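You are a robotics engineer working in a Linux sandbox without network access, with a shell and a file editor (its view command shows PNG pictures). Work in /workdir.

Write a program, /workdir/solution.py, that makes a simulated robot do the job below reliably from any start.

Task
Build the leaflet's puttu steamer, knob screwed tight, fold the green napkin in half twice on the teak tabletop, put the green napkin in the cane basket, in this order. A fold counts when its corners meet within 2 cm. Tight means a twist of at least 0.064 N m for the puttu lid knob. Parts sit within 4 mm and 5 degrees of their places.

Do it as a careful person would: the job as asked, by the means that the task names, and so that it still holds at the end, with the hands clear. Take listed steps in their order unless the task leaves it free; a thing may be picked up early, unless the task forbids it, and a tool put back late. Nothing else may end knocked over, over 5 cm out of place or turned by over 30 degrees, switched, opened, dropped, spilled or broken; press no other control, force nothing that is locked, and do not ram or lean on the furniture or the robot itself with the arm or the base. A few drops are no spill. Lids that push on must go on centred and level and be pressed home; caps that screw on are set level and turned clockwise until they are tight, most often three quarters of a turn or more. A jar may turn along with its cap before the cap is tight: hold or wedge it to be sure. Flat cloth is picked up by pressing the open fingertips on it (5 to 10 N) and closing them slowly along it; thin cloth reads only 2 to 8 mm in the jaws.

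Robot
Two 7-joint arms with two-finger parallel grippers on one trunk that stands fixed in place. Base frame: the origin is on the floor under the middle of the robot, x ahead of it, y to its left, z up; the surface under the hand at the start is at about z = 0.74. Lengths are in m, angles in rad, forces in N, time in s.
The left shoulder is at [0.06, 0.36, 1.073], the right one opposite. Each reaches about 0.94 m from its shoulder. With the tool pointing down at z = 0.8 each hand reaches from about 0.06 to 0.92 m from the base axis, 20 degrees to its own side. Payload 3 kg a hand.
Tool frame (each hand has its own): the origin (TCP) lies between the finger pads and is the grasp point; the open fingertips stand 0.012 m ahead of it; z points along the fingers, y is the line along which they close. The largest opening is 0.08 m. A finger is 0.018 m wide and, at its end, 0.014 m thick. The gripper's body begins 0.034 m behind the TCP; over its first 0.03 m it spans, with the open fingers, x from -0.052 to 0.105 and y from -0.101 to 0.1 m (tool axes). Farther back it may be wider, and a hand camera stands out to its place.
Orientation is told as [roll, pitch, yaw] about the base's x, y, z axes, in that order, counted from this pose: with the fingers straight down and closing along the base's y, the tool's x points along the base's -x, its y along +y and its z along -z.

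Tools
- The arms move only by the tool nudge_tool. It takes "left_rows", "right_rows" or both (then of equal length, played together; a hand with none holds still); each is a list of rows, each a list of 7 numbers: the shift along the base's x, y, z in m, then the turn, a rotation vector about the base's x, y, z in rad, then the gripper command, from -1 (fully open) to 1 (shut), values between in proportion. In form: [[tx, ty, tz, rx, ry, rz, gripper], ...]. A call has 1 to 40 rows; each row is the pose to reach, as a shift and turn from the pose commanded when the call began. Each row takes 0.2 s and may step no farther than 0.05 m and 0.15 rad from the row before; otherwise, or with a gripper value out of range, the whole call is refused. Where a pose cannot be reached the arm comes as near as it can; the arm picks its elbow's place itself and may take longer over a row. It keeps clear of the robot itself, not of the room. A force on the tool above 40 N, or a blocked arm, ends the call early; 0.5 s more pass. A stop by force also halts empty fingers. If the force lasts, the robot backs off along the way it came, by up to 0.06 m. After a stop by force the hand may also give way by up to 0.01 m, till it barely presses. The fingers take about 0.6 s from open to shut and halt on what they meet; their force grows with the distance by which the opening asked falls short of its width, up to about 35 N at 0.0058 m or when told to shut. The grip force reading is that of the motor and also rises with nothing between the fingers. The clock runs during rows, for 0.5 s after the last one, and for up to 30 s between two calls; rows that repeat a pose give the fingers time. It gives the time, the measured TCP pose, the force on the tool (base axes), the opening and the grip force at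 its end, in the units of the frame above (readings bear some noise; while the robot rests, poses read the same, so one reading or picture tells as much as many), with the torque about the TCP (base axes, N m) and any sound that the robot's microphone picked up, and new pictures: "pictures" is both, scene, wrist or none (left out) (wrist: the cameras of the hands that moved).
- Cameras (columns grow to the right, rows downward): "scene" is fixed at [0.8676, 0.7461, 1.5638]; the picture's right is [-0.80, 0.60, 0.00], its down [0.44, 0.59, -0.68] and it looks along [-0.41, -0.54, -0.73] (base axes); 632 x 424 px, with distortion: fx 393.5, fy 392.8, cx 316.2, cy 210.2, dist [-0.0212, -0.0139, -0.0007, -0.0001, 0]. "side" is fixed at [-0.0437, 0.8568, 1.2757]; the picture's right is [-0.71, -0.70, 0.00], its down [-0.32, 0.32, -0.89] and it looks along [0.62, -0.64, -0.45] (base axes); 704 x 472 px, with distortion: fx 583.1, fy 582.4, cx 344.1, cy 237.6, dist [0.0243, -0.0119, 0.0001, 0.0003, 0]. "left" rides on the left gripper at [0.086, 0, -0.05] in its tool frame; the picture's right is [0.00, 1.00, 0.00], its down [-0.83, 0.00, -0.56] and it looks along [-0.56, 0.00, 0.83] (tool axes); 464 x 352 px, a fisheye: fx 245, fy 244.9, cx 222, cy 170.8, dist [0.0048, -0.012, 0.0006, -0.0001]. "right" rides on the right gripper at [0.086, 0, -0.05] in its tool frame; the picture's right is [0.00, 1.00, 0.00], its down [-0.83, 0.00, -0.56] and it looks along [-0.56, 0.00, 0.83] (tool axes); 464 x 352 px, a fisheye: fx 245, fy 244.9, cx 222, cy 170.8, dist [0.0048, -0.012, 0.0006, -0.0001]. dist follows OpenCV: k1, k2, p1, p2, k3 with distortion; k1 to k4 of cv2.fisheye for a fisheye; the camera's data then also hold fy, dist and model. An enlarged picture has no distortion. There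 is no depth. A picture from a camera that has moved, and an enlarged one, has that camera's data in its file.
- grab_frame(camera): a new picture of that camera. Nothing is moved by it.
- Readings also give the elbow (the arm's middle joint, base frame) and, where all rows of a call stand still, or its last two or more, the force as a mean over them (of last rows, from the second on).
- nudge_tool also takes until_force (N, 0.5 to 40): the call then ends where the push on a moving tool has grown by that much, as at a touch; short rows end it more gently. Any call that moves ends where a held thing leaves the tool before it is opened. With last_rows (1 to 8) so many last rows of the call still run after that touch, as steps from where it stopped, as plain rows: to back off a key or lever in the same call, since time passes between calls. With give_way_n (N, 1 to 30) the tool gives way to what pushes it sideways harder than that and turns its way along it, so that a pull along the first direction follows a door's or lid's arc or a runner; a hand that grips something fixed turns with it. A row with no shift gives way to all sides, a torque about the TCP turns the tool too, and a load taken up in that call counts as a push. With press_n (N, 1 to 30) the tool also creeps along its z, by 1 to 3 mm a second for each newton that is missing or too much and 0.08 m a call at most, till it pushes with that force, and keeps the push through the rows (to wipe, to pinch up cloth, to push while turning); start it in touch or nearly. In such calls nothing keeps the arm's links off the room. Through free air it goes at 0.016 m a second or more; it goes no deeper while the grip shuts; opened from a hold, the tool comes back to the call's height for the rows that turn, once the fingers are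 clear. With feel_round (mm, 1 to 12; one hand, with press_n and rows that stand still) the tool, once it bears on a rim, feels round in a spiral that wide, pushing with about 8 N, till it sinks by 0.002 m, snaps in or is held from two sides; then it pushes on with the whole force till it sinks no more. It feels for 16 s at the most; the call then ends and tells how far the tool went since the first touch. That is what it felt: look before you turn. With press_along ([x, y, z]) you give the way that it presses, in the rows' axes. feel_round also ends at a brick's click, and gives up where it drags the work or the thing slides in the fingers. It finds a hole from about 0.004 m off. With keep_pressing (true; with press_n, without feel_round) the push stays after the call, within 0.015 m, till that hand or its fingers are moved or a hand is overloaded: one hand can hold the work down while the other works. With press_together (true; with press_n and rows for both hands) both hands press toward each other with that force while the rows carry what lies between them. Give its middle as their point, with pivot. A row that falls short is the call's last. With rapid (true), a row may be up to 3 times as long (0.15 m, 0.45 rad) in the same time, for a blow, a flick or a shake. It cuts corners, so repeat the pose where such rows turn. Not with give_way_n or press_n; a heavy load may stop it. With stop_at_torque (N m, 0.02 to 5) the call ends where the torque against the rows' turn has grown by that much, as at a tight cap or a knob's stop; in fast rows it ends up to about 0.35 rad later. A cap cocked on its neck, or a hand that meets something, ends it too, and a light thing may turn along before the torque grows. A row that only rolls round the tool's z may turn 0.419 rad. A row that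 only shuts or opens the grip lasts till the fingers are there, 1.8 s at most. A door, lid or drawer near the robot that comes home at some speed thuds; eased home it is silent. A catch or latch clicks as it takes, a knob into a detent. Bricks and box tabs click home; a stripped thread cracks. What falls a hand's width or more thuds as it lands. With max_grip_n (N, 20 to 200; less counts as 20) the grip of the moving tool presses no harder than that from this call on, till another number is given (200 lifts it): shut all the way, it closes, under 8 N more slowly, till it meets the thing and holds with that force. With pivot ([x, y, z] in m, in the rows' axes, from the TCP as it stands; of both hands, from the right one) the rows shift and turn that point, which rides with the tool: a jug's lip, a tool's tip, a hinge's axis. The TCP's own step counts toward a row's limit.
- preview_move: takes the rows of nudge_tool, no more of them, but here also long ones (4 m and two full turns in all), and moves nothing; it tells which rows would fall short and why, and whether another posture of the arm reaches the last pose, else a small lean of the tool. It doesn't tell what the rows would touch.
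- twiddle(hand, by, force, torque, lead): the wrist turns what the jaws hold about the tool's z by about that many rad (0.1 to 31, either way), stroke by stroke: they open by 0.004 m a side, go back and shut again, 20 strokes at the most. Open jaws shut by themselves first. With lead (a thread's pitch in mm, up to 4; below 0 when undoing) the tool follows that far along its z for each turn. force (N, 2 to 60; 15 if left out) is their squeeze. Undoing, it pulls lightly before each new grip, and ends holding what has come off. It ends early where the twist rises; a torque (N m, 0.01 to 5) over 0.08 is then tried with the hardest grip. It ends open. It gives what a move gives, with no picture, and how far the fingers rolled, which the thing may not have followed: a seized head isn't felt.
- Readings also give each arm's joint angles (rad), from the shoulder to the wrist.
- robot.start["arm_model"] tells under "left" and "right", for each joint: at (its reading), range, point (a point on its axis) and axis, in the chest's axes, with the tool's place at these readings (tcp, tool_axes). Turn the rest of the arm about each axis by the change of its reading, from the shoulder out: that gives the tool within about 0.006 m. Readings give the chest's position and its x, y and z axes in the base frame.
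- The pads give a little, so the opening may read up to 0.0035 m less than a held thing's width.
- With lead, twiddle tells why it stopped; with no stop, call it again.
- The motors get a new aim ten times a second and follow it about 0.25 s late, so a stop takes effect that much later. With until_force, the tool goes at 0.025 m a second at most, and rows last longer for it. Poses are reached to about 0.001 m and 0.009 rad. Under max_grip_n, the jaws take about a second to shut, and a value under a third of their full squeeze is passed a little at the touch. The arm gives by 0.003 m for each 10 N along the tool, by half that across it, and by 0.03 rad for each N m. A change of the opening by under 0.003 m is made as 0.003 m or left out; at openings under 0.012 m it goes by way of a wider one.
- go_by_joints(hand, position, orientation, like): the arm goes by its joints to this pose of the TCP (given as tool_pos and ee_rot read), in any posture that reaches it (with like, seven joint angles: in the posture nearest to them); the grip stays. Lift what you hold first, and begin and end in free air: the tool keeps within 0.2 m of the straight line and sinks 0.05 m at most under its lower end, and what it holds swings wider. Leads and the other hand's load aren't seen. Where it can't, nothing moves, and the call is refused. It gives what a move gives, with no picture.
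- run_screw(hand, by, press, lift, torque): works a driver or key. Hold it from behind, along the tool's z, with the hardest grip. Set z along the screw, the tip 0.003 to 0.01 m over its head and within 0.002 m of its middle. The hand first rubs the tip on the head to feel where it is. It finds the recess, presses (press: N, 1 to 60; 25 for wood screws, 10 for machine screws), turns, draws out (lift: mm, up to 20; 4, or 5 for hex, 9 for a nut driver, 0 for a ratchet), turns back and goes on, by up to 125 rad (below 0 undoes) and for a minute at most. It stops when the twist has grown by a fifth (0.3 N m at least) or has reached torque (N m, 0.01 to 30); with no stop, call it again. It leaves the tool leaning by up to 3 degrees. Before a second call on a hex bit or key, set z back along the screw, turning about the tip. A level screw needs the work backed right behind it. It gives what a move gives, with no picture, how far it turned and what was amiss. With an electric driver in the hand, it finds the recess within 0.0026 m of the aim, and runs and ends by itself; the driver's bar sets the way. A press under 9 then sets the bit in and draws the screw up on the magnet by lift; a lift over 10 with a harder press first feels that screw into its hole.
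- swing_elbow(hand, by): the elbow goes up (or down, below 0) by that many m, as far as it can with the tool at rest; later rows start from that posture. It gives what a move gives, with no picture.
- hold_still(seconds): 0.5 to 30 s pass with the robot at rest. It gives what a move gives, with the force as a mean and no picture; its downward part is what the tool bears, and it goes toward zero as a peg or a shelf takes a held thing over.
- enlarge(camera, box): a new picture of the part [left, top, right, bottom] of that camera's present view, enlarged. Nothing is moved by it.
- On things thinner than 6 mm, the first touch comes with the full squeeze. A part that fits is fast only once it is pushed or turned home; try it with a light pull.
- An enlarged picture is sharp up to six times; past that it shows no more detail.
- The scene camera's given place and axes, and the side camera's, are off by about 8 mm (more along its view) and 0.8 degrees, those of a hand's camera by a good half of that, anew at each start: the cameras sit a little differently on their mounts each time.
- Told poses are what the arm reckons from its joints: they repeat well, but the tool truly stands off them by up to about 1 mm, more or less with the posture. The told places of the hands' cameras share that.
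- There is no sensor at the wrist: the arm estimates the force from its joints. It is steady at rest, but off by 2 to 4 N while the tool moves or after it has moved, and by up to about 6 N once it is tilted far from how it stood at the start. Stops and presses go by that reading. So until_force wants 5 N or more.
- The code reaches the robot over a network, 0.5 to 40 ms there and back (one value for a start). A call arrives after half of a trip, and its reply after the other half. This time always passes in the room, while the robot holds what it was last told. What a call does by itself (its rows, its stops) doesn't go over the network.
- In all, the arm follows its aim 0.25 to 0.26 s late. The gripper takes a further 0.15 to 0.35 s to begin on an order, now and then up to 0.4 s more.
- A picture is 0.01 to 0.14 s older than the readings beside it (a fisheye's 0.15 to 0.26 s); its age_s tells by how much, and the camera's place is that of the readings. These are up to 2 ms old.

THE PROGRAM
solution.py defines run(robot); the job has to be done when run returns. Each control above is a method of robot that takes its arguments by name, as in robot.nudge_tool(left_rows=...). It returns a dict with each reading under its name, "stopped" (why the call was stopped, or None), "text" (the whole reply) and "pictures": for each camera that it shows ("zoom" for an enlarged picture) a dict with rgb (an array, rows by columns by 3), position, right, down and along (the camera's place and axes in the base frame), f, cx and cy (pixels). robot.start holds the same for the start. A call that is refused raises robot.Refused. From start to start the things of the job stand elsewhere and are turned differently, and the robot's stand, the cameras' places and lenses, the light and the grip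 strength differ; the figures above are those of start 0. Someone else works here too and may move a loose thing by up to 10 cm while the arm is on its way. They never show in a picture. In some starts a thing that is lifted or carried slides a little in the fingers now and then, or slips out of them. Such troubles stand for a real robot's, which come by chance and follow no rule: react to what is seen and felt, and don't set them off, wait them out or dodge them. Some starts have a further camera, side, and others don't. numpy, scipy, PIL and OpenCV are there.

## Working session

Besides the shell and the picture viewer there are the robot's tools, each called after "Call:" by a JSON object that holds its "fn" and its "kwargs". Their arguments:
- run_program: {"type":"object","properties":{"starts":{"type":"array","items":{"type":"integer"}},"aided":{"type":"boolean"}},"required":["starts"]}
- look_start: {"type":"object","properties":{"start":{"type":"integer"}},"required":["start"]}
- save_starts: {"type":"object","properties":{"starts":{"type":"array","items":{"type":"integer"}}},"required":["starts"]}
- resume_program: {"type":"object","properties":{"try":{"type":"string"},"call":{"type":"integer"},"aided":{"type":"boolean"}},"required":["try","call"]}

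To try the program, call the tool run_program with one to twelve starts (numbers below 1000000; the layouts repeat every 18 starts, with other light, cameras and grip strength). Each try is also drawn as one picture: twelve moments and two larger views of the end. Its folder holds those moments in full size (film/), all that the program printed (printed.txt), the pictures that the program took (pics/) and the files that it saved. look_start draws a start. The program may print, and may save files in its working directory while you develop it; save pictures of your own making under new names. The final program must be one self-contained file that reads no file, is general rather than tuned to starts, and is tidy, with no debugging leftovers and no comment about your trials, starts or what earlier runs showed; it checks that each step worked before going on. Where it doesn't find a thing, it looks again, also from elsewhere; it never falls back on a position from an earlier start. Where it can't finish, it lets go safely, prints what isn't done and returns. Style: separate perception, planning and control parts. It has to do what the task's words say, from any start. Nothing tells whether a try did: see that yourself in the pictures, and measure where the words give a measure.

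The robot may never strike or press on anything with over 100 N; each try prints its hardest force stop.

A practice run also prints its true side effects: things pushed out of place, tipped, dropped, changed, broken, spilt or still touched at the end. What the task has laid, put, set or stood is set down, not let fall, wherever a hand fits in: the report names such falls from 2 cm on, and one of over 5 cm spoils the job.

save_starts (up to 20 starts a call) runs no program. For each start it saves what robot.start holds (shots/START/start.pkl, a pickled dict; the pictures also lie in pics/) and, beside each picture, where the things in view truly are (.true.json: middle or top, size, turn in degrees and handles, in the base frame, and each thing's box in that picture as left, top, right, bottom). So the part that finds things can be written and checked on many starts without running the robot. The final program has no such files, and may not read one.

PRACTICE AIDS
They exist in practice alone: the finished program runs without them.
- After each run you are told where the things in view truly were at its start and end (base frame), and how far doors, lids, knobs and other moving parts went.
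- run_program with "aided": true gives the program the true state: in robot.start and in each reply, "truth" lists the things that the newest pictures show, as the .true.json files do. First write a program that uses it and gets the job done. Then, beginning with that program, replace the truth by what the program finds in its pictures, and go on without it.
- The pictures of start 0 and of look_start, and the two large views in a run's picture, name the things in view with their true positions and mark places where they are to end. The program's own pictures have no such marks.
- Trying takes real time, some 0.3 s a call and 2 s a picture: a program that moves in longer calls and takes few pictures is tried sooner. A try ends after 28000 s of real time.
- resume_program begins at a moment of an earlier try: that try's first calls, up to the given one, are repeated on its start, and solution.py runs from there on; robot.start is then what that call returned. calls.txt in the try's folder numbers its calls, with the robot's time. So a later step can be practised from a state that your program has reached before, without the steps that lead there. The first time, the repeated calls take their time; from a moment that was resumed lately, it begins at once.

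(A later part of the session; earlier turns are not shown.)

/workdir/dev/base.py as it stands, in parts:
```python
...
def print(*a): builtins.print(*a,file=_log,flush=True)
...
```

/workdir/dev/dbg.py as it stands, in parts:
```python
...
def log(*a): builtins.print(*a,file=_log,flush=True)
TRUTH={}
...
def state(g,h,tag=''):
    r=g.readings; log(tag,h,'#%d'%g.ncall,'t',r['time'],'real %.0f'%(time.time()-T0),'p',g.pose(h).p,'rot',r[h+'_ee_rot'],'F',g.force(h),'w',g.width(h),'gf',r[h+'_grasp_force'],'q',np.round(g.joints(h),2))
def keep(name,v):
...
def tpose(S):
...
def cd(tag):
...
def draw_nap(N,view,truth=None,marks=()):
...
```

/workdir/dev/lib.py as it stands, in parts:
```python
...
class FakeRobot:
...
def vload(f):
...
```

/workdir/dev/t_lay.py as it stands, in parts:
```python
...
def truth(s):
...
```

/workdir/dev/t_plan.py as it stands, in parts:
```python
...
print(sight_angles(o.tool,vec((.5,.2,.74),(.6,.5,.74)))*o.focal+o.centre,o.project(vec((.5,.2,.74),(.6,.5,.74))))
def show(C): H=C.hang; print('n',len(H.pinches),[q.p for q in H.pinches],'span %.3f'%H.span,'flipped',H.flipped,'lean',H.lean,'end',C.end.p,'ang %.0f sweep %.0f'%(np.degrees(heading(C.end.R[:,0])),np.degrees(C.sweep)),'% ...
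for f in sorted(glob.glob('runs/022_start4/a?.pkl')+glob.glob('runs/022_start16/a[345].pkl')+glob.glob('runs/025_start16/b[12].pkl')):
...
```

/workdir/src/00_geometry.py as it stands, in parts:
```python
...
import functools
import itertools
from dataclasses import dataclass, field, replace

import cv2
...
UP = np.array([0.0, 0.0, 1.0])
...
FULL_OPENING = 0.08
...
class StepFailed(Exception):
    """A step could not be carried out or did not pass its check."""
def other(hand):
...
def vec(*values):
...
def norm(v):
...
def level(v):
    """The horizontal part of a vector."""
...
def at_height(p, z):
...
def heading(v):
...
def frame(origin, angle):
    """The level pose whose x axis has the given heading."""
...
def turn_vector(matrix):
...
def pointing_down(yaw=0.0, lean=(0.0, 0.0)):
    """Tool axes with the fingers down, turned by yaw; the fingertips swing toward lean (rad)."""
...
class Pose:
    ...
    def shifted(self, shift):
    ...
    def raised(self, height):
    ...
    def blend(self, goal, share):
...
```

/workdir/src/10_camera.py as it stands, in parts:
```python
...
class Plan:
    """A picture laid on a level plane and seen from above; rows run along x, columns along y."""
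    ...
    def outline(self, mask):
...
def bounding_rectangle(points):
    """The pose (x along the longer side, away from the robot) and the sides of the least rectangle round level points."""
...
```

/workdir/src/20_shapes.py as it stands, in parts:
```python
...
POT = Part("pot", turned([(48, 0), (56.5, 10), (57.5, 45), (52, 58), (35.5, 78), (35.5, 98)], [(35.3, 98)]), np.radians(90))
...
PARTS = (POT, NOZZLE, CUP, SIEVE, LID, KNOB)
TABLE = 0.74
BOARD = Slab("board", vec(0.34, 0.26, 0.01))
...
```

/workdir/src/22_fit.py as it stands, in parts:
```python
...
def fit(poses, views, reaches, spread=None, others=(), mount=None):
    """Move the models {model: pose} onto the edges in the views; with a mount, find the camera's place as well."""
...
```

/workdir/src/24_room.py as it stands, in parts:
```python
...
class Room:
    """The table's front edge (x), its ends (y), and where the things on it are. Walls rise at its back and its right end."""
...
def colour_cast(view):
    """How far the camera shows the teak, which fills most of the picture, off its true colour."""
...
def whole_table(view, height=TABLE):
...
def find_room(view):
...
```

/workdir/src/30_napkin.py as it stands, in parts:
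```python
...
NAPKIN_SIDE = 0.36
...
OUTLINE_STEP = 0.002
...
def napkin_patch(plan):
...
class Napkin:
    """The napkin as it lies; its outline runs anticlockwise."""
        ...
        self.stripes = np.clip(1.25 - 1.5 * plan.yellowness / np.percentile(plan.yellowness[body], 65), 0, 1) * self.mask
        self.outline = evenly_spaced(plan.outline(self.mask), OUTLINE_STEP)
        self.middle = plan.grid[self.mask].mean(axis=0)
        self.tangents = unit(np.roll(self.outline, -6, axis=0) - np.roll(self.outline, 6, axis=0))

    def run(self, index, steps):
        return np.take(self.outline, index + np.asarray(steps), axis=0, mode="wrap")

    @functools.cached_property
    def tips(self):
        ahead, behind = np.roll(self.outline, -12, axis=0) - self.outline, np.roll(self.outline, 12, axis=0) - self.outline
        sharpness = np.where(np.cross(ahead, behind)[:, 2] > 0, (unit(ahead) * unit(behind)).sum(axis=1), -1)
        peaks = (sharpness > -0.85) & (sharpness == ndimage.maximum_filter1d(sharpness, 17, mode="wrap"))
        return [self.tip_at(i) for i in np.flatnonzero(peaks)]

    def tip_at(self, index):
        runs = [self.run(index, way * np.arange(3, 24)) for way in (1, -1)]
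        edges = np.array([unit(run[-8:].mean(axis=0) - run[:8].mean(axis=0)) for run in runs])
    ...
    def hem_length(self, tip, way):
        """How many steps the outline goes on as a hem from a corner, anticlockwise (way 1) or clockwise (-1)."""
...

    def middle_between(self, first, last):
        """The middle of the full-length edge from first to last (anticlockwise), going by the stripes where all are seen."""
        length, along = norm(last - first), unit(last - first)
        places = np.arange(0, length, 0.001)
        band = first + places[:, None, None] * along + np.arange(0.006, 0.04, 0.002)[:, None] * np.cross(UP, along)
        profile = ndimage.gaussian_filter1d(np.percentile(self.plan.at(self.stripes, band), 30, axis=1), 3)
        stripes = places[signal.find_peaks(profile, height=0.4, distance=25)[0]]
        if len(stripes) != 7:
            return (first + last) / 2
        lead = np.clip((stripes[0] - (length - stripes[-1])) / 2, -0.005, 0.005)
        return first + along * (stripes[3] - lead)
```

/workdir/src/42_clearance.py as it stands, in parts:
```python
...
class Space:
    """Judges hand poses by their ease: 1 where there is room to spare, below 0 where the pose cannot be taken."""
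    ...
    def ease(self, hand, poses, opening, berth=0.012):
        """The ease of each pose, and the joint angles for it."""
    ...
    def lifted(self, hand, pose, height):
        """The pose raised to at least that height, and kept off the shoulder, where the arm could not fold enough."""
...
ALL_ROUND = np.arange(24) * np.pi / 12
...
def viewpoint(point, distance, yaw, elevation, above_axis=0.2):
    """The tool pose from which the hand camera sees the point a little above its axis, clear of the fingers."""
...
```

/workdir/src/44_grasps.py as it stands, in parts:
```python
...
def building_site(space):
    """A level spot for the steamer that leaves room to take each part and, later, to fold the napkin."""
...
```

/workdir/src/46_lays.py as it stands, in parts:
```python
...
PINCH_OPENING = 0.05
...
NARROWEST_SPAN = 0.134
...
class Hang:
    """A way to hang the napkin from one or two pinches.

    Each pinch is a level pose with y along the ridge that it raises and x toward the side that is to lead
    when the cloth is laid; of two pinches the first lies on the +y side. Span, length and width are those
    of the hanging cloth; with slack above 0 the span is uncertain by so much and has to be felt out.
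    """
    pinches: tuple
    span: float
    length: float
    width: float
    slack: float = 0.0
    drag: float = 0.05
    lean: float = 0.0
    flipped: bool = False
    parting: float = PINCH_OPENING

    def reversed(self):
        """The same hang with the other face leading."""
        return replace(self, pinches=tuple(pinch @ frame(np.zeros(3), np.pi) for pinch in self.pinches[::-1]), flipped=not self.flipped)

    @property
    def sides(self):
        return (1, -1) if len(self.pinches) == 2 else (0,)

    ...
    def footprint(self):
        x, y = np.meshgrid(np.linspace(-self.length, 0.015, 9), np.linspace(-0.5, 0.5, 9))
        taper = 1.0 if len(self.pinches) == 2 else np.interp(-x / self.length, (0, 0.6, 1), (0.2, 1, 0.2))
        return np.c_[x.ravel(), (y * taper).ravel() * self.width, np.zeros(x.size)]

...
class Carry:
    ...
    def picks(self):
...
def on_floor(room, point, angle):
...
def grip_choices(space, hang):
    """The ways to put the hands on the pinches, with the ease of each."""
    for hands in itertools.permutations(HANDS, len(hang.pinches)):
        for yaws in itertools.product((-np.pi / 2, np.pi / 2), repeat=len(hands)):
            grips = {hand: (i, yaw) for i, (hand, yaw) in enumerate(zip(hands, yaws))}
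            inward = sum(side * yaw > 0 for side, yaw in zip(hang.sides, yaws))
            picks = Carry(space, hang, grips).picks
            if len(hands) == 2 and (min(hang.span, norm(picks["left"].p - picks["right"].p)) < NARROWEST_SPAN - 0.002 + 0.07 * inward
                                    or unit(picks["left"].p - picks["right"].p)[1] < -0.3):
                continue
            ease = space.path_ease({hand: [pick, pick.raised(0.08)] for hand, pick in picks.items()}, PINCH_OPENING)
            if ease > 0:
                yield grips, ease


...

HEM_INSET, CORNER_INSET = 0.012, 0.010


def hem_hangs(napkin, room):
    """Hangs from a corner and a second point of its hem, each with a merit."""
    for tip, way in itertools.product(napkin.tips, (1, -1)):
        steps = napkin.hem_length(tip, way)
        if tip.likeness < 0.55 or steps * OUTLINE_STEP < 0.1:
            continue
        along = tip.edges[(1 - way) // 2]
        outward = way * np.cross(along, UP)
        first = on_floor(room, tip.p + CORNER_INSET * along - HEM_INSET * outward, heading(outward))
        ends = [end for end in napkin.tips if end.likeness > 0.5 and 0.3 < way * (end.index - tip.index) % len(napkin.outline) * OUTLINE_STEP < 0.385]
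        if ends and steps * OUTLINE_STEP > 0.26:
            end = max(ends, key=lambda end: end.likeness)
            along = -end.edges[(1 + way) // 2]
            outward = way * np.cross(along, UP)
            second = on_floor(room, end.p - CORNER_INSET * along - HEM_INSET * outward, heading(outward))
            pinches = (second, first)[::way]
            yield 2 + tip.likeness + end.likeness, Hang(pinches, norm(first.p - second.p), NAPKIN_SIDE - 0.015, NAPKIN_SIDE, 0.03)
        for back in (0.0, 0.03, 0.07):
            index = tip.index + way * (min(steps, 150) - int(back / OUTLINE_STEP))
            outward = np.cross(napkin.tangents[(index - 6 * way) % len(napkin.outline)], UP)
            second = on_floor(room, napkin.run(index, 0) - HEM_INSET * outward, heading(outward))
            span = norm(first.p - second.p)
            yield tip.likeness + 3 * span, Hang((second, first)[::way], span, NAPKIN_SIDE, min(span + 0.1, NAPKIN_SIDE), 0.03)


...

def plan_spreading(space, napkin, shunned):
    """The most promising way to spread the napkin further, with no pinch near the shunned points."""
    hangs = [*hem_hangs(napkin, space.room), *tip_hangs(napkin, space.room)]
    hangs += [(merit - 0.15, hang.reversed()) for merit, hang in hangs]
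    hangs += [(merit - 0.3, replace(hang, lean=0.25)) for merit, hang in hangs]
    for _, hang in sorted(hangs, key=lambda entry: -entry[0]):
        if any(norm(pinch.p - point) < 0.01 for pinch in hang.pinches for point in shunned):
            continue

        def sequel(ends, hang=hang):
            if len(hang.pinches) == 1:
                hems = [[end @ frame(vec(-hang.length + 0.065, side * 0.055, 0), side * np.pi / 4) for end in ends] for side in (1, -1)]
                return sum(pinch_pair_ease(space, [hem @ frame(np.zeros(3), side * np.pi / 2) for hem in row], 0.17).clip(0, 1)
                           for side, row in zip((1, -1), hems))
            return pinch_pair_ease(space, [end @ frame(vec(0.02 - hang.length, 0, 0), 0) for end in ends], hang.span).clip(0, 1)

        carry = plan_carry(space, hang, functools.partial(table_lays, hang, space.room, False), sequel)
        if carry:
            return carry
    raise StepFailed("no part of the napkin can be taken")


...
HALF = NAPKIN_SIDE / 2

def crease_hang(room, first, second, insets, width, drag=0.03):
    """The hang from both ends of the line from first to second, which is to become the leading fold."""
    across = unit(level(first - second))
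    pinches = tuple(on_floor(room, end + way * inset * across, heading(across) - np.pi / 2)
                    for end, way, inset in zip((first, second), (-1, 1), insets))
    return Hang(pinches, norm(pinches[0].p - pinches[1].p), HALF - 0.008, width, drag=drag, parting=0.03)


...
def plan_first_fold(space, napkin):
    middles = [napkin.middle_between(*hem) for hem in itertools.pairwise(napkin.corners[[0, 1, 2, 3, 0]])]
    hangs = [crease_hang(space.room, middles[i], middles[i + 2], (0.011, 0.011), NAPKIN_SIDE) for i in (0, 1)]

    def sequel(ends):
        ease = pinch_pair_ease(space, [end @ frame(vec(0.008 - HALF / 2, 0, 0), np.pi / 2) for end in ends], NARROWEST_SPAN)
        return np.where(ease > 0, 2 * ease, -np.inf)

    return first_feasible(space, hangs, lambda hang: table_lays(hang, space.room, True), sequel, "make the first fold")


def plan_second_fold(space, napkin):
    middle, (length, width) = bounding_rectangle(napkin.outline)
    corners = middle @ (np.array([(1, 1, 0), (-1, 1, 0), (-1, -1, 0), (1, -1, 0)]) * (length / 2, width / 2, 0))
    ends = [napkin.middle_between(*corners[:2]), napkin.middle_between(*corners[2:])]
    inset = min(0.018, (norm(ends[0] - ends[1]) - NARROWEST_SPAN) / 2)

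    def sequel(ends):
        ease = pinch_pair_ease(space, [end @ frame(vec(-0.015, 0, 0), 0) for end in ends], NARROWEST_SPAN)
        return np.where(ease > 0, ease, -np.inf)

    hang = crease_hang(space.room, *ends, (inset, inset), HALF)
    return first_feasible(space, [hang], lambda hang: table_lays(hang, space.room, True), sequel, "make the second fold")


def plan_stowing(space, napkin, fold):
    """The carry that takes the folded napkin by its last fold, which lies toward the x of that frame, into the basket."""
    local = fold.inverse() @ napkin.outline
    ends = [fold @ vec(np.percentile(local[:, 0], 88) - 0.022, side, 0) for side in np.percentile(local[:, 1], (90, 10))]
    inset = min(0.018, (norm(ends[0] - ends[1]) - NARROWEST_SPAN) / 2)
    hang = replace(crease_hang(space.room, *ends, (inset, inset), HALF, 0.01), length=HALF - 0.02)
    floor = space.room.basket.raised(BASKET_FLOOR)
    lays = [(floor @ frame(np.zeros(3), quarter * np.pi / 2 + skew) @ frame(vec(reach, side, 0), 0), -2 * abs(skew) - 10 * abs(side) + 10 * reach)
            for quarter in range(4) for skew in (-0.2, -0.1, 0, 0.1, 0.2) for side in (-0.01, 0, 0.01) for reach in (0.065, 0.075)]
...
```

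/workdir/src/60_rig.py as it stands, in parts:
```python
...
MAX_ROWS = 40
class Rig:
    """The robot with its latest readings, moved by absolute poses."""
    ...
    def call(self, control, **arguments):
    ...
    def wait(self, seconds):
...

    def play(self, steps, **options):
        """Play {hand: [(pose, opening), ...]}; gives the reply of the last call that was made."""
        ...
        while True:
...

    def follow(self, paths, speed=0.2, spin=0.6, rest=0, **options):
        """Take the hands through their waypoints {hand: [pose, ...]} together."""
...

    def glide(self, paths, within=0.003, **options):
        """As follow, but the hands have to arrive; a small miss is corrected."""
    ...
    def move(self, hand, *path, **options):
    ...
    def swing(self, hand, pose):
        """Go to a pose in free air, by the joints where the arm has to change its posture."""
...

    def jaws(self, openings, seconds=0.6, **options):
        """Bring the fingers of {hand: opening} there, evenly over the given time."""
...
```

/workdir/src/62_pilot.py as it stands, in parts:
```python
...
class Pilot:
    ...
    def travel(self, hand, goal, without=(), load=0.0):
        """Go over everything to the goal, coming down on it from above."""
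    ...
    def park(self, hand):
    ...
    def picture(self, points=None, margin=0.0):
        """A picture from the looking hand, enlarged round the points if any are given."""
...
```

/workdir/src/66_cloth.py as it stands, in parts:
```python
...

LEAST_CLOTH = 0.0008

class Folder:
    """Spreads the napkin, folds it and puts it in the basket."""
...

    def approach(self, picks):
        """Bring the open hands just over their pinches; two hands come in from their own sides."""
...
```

View /workdir/tmp/a.png

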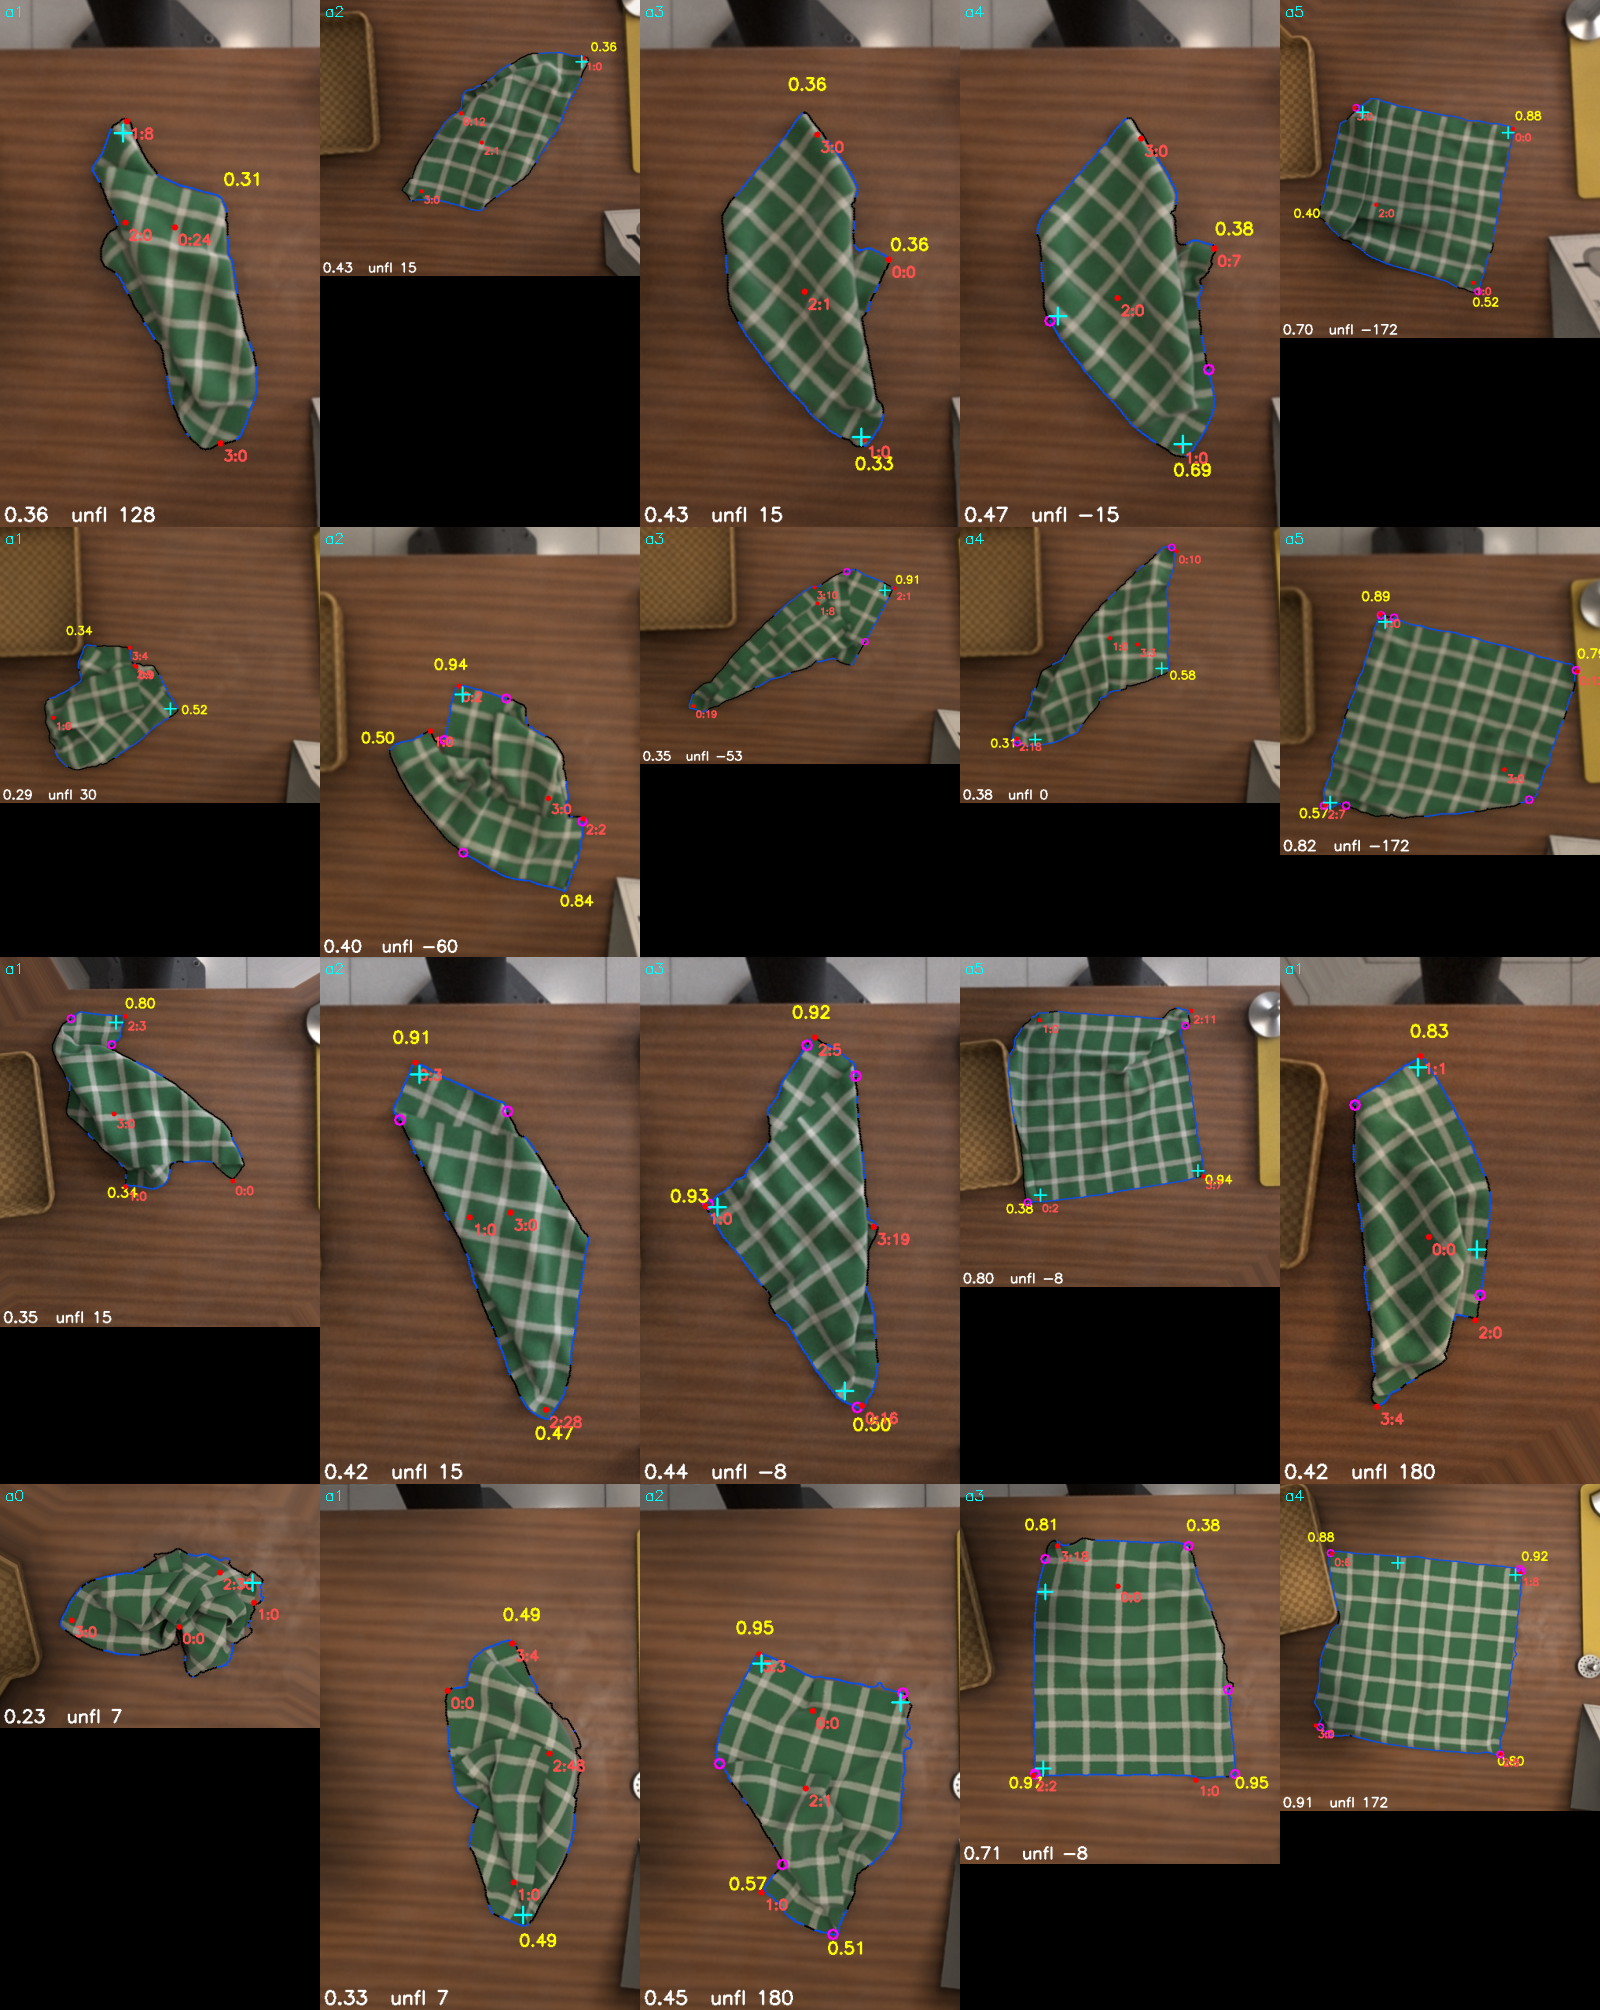

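```bash
cd /workdir && cat > dev/sub.py <<'E'
def sub(f,a,b):
    f='/workdir/src/'+f if '/' not in f else f
    s=open(f).read(); assert s.count(a)==1,(f,s.count(a),a); open(f,'w').write(s.replace(a,b))
def between(f,a,b,new):
    f='/workdir/src/'+f if '/' not in f else f
    s=open(f).read(); i=s.index(a); j=s.index(b,i) if b else len(s); open(f,'w').write(s[:i]+new+s[j:])
E
python3 - <<'E'
exec(open('/workdir/dev/sub.py').read())
sub('00_geometry.py','import itertools\n','import itertools\nimport re\n')
between('30_napkin.py','''    @functools.cached_property
    def corners(self):''','    def middle_between','''    def hem_share(self, first, last):
        """The share of the outline, anticlockwise from one tip to another, that looks like a straight hem."""
        steps = (last.index - first.index) % len(self.outline)
        if steps * OUTLINE_STEP > 1.2 * norm(last.p - first.p):
            return 0.0
        return float(np.mean(np.take(self.hem_likeness, first.index + np.arange(steps), mode="wrap") > 0.3))

    @functools.cached_property
    def corner_tips(self):
        """The four tips, anticlockwise, that span the most of the napkin."""
        return max(itertools.combinations(self.tips, 4), default=(),
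                   key=lambda tips: np.cross(tips[2].p - tips[0].p, tips[3].p - tips[1].p)[2] + 0.004 * sum(tip.likeness for tip in tips))

    @property
    def corners(self):
        return np.array([tip.p for tip in self.corner_tips])

    @property
    def flatness(self):
        """How like a flat corner the worst of the four is; 0 unless the napkin lies spread out as a square."""
        if not self.corner_tips:
            return 0.0
        sides, diagonals = (norm(self.corners - np.roll(self.corners, k, axis=0)) / NAPKIN_SIDE for k in (1, 2))
        square = self.share > 0.87 and sides.min() > 0.88 and sides.max() < 1.04 and diagonals.min() > 1.27
        return square * min(tip.likeness for tip in self.corner_tips)

''')
sub('46_lays.py','''    when the cloth is laid; of two pinches the first lies on the +y side. Span, length and width are those
    of the hanging cloth; with slack above 0 the span is uncertain by so much and has to be felt out.''',
'''    when the cloth is laid; of two pinches the first lies on the +y side. Span, length, width and offset (along
    y) are those of the hanging cloth; with slack above 0 the span is uncertain by so much and has to be felt out.''')
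sub('46_lays.py','''    slack: float = 0.0
''','''    slack: float = 0.0
    offset: float = 0.0
''')
sub('46_lays.py','''    flipped: bool = False
    parting: float = PINCH_OPENING
''','''    opening: float = PINCH_OPENING
    parting: float = PINCH_OPENING
''')
sub('46_lays.py','flipped=not self.flipped)','offset=-self.offset)')
sub('46_lays.py','(y * taper).ravel() * self.width, np','(y * taper).ravel() * self.width + self.offset, np')
sub('46_lays.py','for hand, pick in picks.items()}, PINCH_OPENING)','for hand, pick in picks.items()}, hang.opening)')
between('46_lays.py','def hem_hangs','def plan_spreading','''def corner_pinch(room, tip, way):
    """The pinch across the hem that leaves the tip anticlockwise (way 1) or clockwise (-1)."""
    along = tip.edges[(1 - way) // 2]
    outward = way * np.cross(along, UP)
    return on_floor(room, tip.p + CORNER_INSET * along - HEM_INSET * outward, heading(outward))


def whole_hem_hangs(napkin, room):
    """Hangs from both ends of a hem, each with a merit."""
    for first, last in itertools.permutations(napkin.tips, 2):
        share = napkin.hem_share(first, last)
        if 0.28 < norm(last.p - first.p) < 0.375 and share > 0.45 and min(first.likeness, last.likeness) > 0.3:
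            pinches = (corner_pinch(room, last, -1), corner_pinch(room, first, 1))
            span = norm(pinches[0].p - pinches[1].p)
            yield first.likeness + last.likeness + share + 3 * span - 0.5, Hang(pinches, span, NAPKIN_SIDE - 0.015, NAPKIN_SIDE, SLACK)


def part_hem_hangs(napkin, room):
    """Hangs from a corner and a second point of its hem, each with a merit."""
    for tip, way in itertools.product(napkin.tips, (1, -1)):
        steps = napkin.hem_length(tip, way)
        if tip.likeness < 0.5 and norm(tip.p - napkin.middle) < 0.2:
            continue
        first = corner_pinch(room, tip, way)
        for back in (0, 15, 35):
            index = tip.index + way * (min(steps, 150) - back)
            outward = np.cross(napkin.tangents[(index - 6 * way) % len(napkin.outline)], UP)
            second = on_floor(room, napkin.run(index, 0) - HEM_INSET * outward, heading(outward))
            span = norm(first.p - second.p)
            width = min(span + 0.14, NAPKIN_SIDE)
            if steps > back and span > NARROWEST_SPAN:
                yield max(tip.likeness, 0.5) + 3 * span, Hang((second, first)[::way], span, NAPKIN_SIDE, width, SLACK, way * (width - span - 0.03) / 2)


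def tip_hangs(napkin, room, last_held):
    """Hangs from one tip, which leave a true corner trailing, each with a merit."""
    for tip in napkin.tips:
        pinch = on_floor(room, tip.p + 0.018 * tip.inward, heading(-tip.inward))
        again = any(norm(level(tip.p - point)) < 0.08 for point in last_held)
        yield 0.3 * tip.likeness + 2.5 * norm(tip.p - napkin.middle) - 0.4 * again, Hang((pinch,), 0.0, 0.48, 0.24, drag=0.03)


''')
sub('46_lays.py','HEM_INSET, CORNER_INSET = 0.012, 0.010','HEM_INSET, CORNER_INSET = 0.012, 0.010\nSLACK = 0.04')
sub('46_lays.py','def plan_spreading(space, napkin, shunned):','def plan_spreading(space, napkin, last_held, shunned):')
sub('46_lays.py','[*hem_hangs(napkin, space.room), *tip_hangs(napkin, space.room)]','[*whole_hem_hangs(napkin, space.room), *part_hem_hangs(napkin, space.room), *tip_hangs(napkin, space.room, last_held)]')
sub('46_lays.py','''    hangs = [crease_hang(space.room, middles[i], middles[i + 2], (0.011, 0.011), NAPKIN_SIDE) for i in (0, 1)]
''','''    hangs = [replace(crease_hang(space.room, middles[i], middles[i + 2], 0.011, NAPKIN_SIDE), span=NAPKIN_SIDE - 0.024) for i in (0, 1)]
''')
sub('46_lays.py','first, second, insets, width, drag=0.03)','first, second, inset, width, drag=0.03)')
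sub('46_lays.py','''    pinches = tuple(on_floor(room, end + way * inset * across, heading(across) - np.pi / 2)
                    for end, way, inset in zip((first, second), (-1, 1), insets))''','''    pinches = tuple(on_floor(room, end, heading(across) - np.pi / 2) for end in (first - inset * across, second + inset * across))''')
sub('46_lays.py','''    hang = crease_hang(space.room, *ends, (inset, inset), HALF)''','''    hang = replace(crease_hang(space.room, *ends, inset, HALF), opening=0.056)''')
sub('46_lays.py','*ends, (inset, inset), HALF, 0.01)','*ends, inset, HALF, 0.01)')

between('60_rig.py','    def play(self','    def follow','''    def play(self, steps, go_on=False, **options):
        """Play {hand: [(pose, opening), ...]} and give the last reply; with go_on, a loss of what is held does not end it."""
        total, done = len(next(iter(steps.values()))), 0
        while True:
            rows = {}
            for hand, row_goals in steps.items():
                start = self.pose(hand)
                rows[hand] = np.array([np.r_[pose.p - start.p, turn_vector(pose.R @ start.R.T), 1 - 2 * opening / FULL_OPENING]
                                       for pose, opening in row_goals[done:done + MAX_ROWS]])
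                if done and norm(rows[hand][0, :3]) > 0.045:
                    return self.play({hand: [(self.pose(hand).blend(goals[done][0], 0.5), goals[done][1]), *goals[done:]]
                                      for hand, goals in steps.items()}, go_on, **options)
            turned = np.max([norm(r[:, 3:6]) for r in rows.values()], axis=0)
            count = int(np.argmax(turned > 2.8)) or len(turned)
            reply = self.call("nudge_tool", **{hand + "_rows": r[:count].tolist() for hand, r in rows.items()}, **options)
            lost = go_on and re.search(r"row (\\d+).*left the tool", reply["stopped"] or "")
            done += int(lost[1]) if lost else count
            for hand, row_goals in steps.items():
                self.opening[hand] = row_goals[done - 1][1]
            if lost:
                reply["stopped"] = None
            if done == total or reply["stopped"] or "out of reach" in reply["text"]:
                return reply

''')
between('60_rig.py','    def jaws(self',None,'''    def jaws(self, hands, *openings, **options):
        """Take the fingers of the hands through the openings."""
        return self.play({hand: [(self.pose(hand), opening) for opening in openings] for hand in hands}, go_on=True, **options)


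''')
between('66_cloth.py','    def approach(self',None,'''    def approach(self, picks, opening):
        """Bring the open hands just over their pinches; two hands come in from their own sides."""
        rig, space = self.rig, self.pilot.space()
        if len(picks) == 1:
            self.pilot.park(other(*picks))
        for hand, pick in picks.items():
            aside = vec(0, 1 if hand == "left" else -1, 0) * 0.09 * (len(picks) - 1)
            options = [space.lifted(hand, pick.shifted(aside * share), height) for share in (1, 0.5, 0) for height in (0.93, 1.0, 0.86)]
            self.pilot.travel(hand, options[np.argmax(space.ease(hand, options, FULL_OPENING)[0].clip(None, 0.5))])
        rig.opening.update({hand: opening for hand in picks})
        rig.glide({hand: [pick.raised(0.07)] for hand, pick in picks.items()})

    def pinch(self, picks, opening):
        """Press the fingertips on the cloth and close them."""
        rig = self.rig
        rig.glide({hand: [pick.raised(0.004)] for hand, pick in picks.items()}, speed=0.12)
        rig.jaws(picks, *[opening] * 4, press_n=7)
        rig.jaws(picks, *np.linspace(opening, 0.014, 5)[1:], 0.0, 0.0, press_n=7)
        for _ in range(3):
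            if max(map(rig.width, picks)) > MOST_CLOTH:
                rig.jaws(picks, 0.0, 0.0)
        if not self.holding(picks):
            raise StepFailed("a pinch came up empty")

    def holding(self, hands):
        return all(self.rig.width(hand) > LEAST_CLOTH for hand in hands)

    def draw_taut(self, carry, span):
        """Part the hands till the held edge pulls; gives the span at which it is straight but not strained."""
        widest = carry.lay(min(carry.hang.span + carry.hang.slack, NAPKIN_SIDE - 0.01))
        stopped = self.rig.follow({hand: path[:1] for hand, path in widest.items()}, speed=0.012, until_force=5)["stopped"]
        return max(span, norm(self.rig.pose("left").p - self.rig.pose("right").p) - 0.012 * bool(stopped))

    def let_go(self, hands, opening):
        """Open the fingers and lift them off."""
        rig = self.rig
        rig.jaws(hands, *np.linspace(0.014, opening, 3))
        rig.follow({hand: [rig.pose(hand).raised(0.06)] for hand in hands}, speed=0.1)
        rig.opening.update({hand: FULL_OPENING for hand in hands})
        aside = {hand: vec(0, 0.05 if hand == "left" else -0.05, 0) * (len(hands) - 1) for hand in hands}
        rig.follow({hand: [rig.pose(hand).shifted(aside[hand] + UP * 0.08)] for hand in hands})

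    def put_back(self, trail, stops):
        """Take the hands back down the trail that they came by, from the nearest of its stops."""
        nearest = np.argmin([sum(norm(path[i].p - self.rig.pose(hand).p) for hand, path in trail.items()) for i in range(stops)])
        self.rig.follow({hand: path[max(0, nearest - 1)::-1] for hand, path in trail.items()}, speed=0.12, go_on=True)

    def carry_out(self, carry):
        """Take the napkin up and lay it down as planned; if that fails, it is set down and let go."""
        rig, hang, hands = self.rig, carry.hang, list(carry.grips)
        span = hang.span - (0.015 if hang.slack else 0.0)
        hoist = carry.hoist(span)
        self.approach(carry.picks, hang.opening)
        try:
            self.pinch(carry.picks, hang.opening)
            try:
                rig.glide(hoist, speed=0.18, rest=3, go_on=True)
            except StepFailed:
                self.put_back({hand: [carry.picks[hand].raised(0.015), *path] for hand, path in hoist.items()}, len(hoist[hands[0]]) + 1)
                raise
            self.room.napkin = carry.end @ hang.footprint
            if hang.slack and self.holding(hands):
                span = self.draw_taut(carry, span)
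            rig.glide(carry.lay(span), speed=0.13, go_on=True)
            if not self.holding(hands):
                raise StepFailed("the napkin slipped out of the fingers")
            if hang.parting == hang.opening:
                rig.follow({hand: [rig.pose(hand).raised(-0.005)] for hand in hands}, speed=0.02)
        finally:
            self.let_go(hands, hang.parting)

    def spread(self):
        """Hang the napkin up and lay it out till it lies flat; gives it as it lies then."""
        last_held, shunned = [], []
        for lay in range(MOST_LAYS):
            napkin = self.look()
            if napkin.flatness > FLAT_ENOUGH:
                return napkin
            carry = plan_spreading(self.pilot.space(), napkin, last_held, shunned)
            try:
                self.carry_out(carry)
                last_held, shunned = [self.rig.pose(hand).p for hand in carry.grips], []
            except StepFailed as trouble:
                print(f"Spreading the napkin: {trouble}.")
                shunned += [pinch.p for pinch in carry.hang.pinches]
        raise StepFailed("the napkin could not be spread flat")


''')
sub('66_cloth.py','LEAST_CLOTH = 0.0008','LEAST_CLOTH, MOST_CLOTH = 0.0008, 0.005\nMOST_LAYS = 14\nFLAT_ENOUGH = 0.45')
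E
cat > tmp/c_common.py <<'E'
def survey(P):
    g=P.rig; P.park('right'); g.swing('left',viewpoint(vec(.56,.2,.74),.58,np.pi,1.5,.1)); g.wait(.5)
    o=P.picture(); P.mount.cast=colour_cast(o); R=find_room(o); vars(P.room).update(vars(R)); R=P.room; keep('over',o)
    R.parts[POT]=Pose(R.board.p+UP*.01,np.eye(3)); pts=R.board@(BOARD.corners*(1.15,1.5,1)); V=[]
    for i,y in enumerate((np.pi,-1.2,.9)):
        V.append(P.look(pts,.02,(.42,.38,.46),(1.2,1.35,1.05),y+np.arange(-2,3)*.2)); keep('s%d'%i,V[-1])
    R.board=fit({BOARD:R.board},[o]+V,(.012,.008,.005,.003,.002,.0015),mount=P.mount)[BOARD]
    N=find_room(o); R.front,R.basket,R.leaflet=N.front,N.basket,N.leaflet; log('mount',P.mount.error*1000,'front',R.front,R.ends)
    plan=whole_table(o); R.napkin=plan.outline(napkin_patch(plan))[::10]
    R.parts={S:tpose(S) for S in PARTS}
def move_pot(P):
    g=P.rig; R=P.room; L='left'; site=building_site(P.space()); S=P.space([POT]); pot=R.parts[POT]; log('site',site,'board',R.board.p)
    ys=ALL_ROUND; a=[Pose(pot.p+UP*.082,pointing_down(y)) for y in ys]; b=[Pose(site+UP*.082,pointing_down(y)) for y in ys]
    ea,eb=S.ease(L,a,.05)[0],S.ease(L,b,.05)[0]; i=np.argmax(np.minimum(ea,eb)); log('ease',ea[i],eb[i])
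    g.jaws([L],.01); P.travel(L,a[i].raised(.06)); g.move(L,a[i],speed=.08); g.jaws([L],.03,.04,.05,.08)
    g.move(L,a[i].raised(.15)); g.move(L,at:=b[i].raised(.15)); g.move(L,b[i].raised(.015)); g.follow({L:[b[i].raised(-.015)]},until_force=6)
    g.jaws([L],.015); g.move(L,b[i].raised(.12)); g.jaws([L],.08)
    c=Pose(site,np.eye(3)); R.parts[POT]=c
SH={'n':0,'tag':'a'}
_look=Folder.look
def look(F):
    N=_look(F); SH['n']+=1; name=SH['name']='n%02d%s'%(SH['n'],SH['tag']); SH['N']=N
    keep(name,F.view); cd(name); cv2.imwrite(name+'.png',draw_nap(N,F.view,TRUTH))
    log(name,'share %.2f flat %.2f'%(N.share,N.flatness),'call',F.rig.ncall,'t',F.rig.readings['time'],'real %.0f'%(time.time()-T0),'rect',bounding_rectangle(N.outline)[1]); return N
Folder.look=look
_co=Folder.carry_out
def carry_out(F,C):
    name=SH['name']; H=C.hang; im=draw_nap(SH['N'],F.view,TRUTH,[q.p for q in H.pinches]); fl=(H.pinches[0].R[:,0]@(H.pinches[0].p-SH['N'].middle))<0
    log(' PLAN',name,'n',len(H.pinches),'span %.3f'%H.span,'flip',fl,'lean',H.lean,'end',C.end.p,'ang %.0f sweep %.0f'%(np.degrees(heading(C.end.R[:,0])),np.degrees(C.sweep)),{h[0]:(i,int(np.sign(y))) for h,(i,y) in C.grips.items()})
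    cv2.putText(im,'%s %.0f'%('FLIP' if fl else 'unfl',np.degrees(heading(C.end.R[:,0]))),(90,im.shape[0]-8),0,.8,(255,255,255),2); cv2.imwrite(name+'.png',im)
    try: _co(F,C)
    except StepFailed as e: log(' FAILED',e); raise
Folder.carry_out=carry_out
_taut=Folder.draw_taut
def taut(s,c,span):
    r=_taut(s,c,span); log('  taut %.3f -> %.3f'%(c.hang.span,r)); return r
Folder.draw_taut=taut
_pinch=Folder.pinch
def pinch(s,p,o):
    try: _pinch(s,p,o)
    finally: log('  pinch',[s.rig.width(h) for h in p],'call',s.rig.ncall)
Folder.pinch=pinch
def near(F,name):
    try:
        v=F.pilot.look(F.room.napkin,.03,(.3,.34),(1.5,1.35)); keep(name,v)
    except StepFailed as e: log('near',e)
def cycle(F):
    SH['tag']='a'; N=F.spread(); S=F.pilot.space()
    F.carry_out(plan_first_fold(S,N)); SH['tag']='b'; N=F.look()
    C=plan_second_fold(S,N); F.carry_out(C); SH['tag']='c'; N=F.look(); near(F,SH['name']+'_near')
    F.carry_out(plan_stowing(S,N,C.end)); SH['tag']='d'; N=F.look(); near(F,SH['name']+'_near')
E
cat > tmp/e_cloth.py <<'E'
@guarded
def run(P):
    import traceback
    survey(P); move_pot(P); F=Folder(P); global MOST_LAYS; MOST_LAYS=9
    while time.time()-T0<1500:
        try: cycle(F)
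        except StepFailed as e: log('CYCLE FAILED',e,[l.strip() for l in traceback.format_exc().split('\n') if ' in ' in l and 'File' in l][-4:])
E
cat tmp/c_common.py tmp/e_cloth.py | dev/exp.sh
cat > dev/t_lays.py <<'E'
exec(open('/workdir/dev/lib.py').read())
def room_of(T):
    R=Room(); t=T['teak tabletopT']['top']; R.front=t[0]-.39; R.ends=(t[1]-.7775,t[1]+.7775)
    fp=lambda n,off: frame(at_height(T[n]['centre'],TABLE),np.radians(T[n]['yaw']+off))
    R.board=fp('yellow prep board',90); R.basket=fp('cane basket',90); R.leaflet=fp('puttu steamer leaflet',90)@frame(vec(-.0965,0,0),0)
    R.parts={POT:Pose(np.array(T['puttu pot']['centre'])-UP*.049,np.eye(3))}; return R
def nap(v,R):
    c=np.array(v.truth['green napkin']['corners']+v.truth['green napkin']['own_corners'])
    return Napkin(Plan(v,c.min(0)-.09,c.max(0)+.09,TABLE+.002),R.front)
if __name__=='__main__':
  for f in sys.argv[1:]:
    v=vload(f); R=room_of(v.truth); N=nap(v,R); S=Space(Rig(FakeRobot(0)).arms,R); t=time.time()
    try:
        C=plan_first_fold(S,N) if N.flatness>.45 else plan_spreading(S,N,[],[]); H=C.hang
        print(f[5:],'flat %.2f'%N.flatness,len(H.pinches),'span %.3f off %.3f'%(H.span,H.offset),C.end.p,'%.0f'%np.degrees(heading(C.end.R[:,0])),'%.1fs'%(time.time()-t))
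    except StepFailed as e: print(f,e)
E
python3 dev/t_lays.py runs/028_start{16,9,3,4,0}/a[1-6].vw
```

```text
028_start16/a1.vw flat 0.00 2 span 0.251 off -0.040 [0.35  0.065 0.74 ] 180 1.3s
028_start16/a2.vw flat 0.00 2 span 0.272 off -0.029 [0.3665 0.0415 0.74  ] -172 1.3s
028_start16/a3.vw flat 0.00 2 span 0.213 off -0.055 [0.7489 0.0984 0.74  ] -15 0.8s
028_start16/a4.vw flat 0.00 2 span 0.228 off -0.051 [0.7085 0.1015 0.74  ] -8 1.2s
028_start16/a5.vw flat 0.00 2 span 0.306 off 0.000 [0.7716 0.0404 0.74  ] -15 1.9s
028_start16/a6.vw flat 0.00 2 span 0.317 off 0.000 [0.515  0.2775 0.74  ] 90 2.3s
028_start9/a1.vw flat 0.00 1 span 0.000 off 0.000 [0.7618 0.3992 0.74  ] 68 1.3s
028_start9/a2.vw flat 0.00 2 span 0.302 off 0.000 [ 0.55  -0.055  0.74 ] -90 1.1s
028_start9/a3.vw flat 0.00 1 span 0.000 off 0.000 [ 0.7647 -0.1122  0.74  ] -45 1.5s
028_start9/a4.vw flat 0.00 2 span 0.296 off 0.000 [ 0.55  -0.055  0.74 ] -90 1.0s
028_start9/a5.vw flat 0.00 2 span 0.320 off 0.000 [0.409 0.095 0.74 ] -172 1.3s
028_start9/a6.vw flat 0.82 2 span 0.336 off 0.000 [0.537 0.152 0.74 ] 120 1.3s
028_start3/a1.vw flat 0.00 1 span 0.000 off 0.000 [0.7967 0.1613 0.74  ] 22 1.5s
028_start3/a2.vw flat 0.00 1 span 0.000 off 0.000 [ 0.7361 -0.1409  0.74  ] -53 1.8s
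028_start3/a3.vw flat 0.00 2 span 0.305 off 0.000 [0.7475 0.0695 0.74  ] 0 1.3s
028_start3/a4.vw flat 0.00 2 span 0.309 off 0.000 [0.7475 0.0695 0.74  ] 0 1.4s
028_start3/a5.vw flat 0.00 2 span 0.287 off -0.022 [0.725  0.0895 0.74  ] 0 1.1s
028_start3/a6.vw flat 0.57 2 span 0.336 off 0.000 [0.532 0.164 0.74 ] 120 1.2s
028_start4/a1.vw flat 0.00 1 span 0.000 off 0.000 [0.7629 0.0848 0.74  ] 7 3.0s
028_start4/a2.vw flat 0.00 2 span 0.290 off 0.000 [0.681 0.071 0.74 ] -8 2.2s
028_start4/a3.vw flat 0.00 2 span 0.273 off 0.000 [0.681 0.071 0.74 ] -8 1.3s
028_start4/a4.vw flat 0.31 2 span 0.309 off 0.000 [0.6916 0.0289 0.74  ] -15 8.9s
028_start0/a1.vw flat 0.00 2 span 0.228 off -0.051 [0.3665 0.0005 0.74  ] 172 1.3s
028_start0/a2.vw flat 0.00 2 span 0.318 off 0.000 [0.359  0.0395 0.74  ] 172 2.6s
028_start0/a3.vw flat 0.55 2 span 0.336 off 0.000 [0.502  0.1115 0.74  ] 120 1.3s
028_start0/a4.vw flat 0.51 2 span 0.336 off 0.000 [0.502  0.1115 0.74  ] 120 1.4s
028_start0/a5.vw flat 0.61 2 span 0.336 off 0.000 [ 0.5377 -0.0661  0.74  ] -105 1.5s
```

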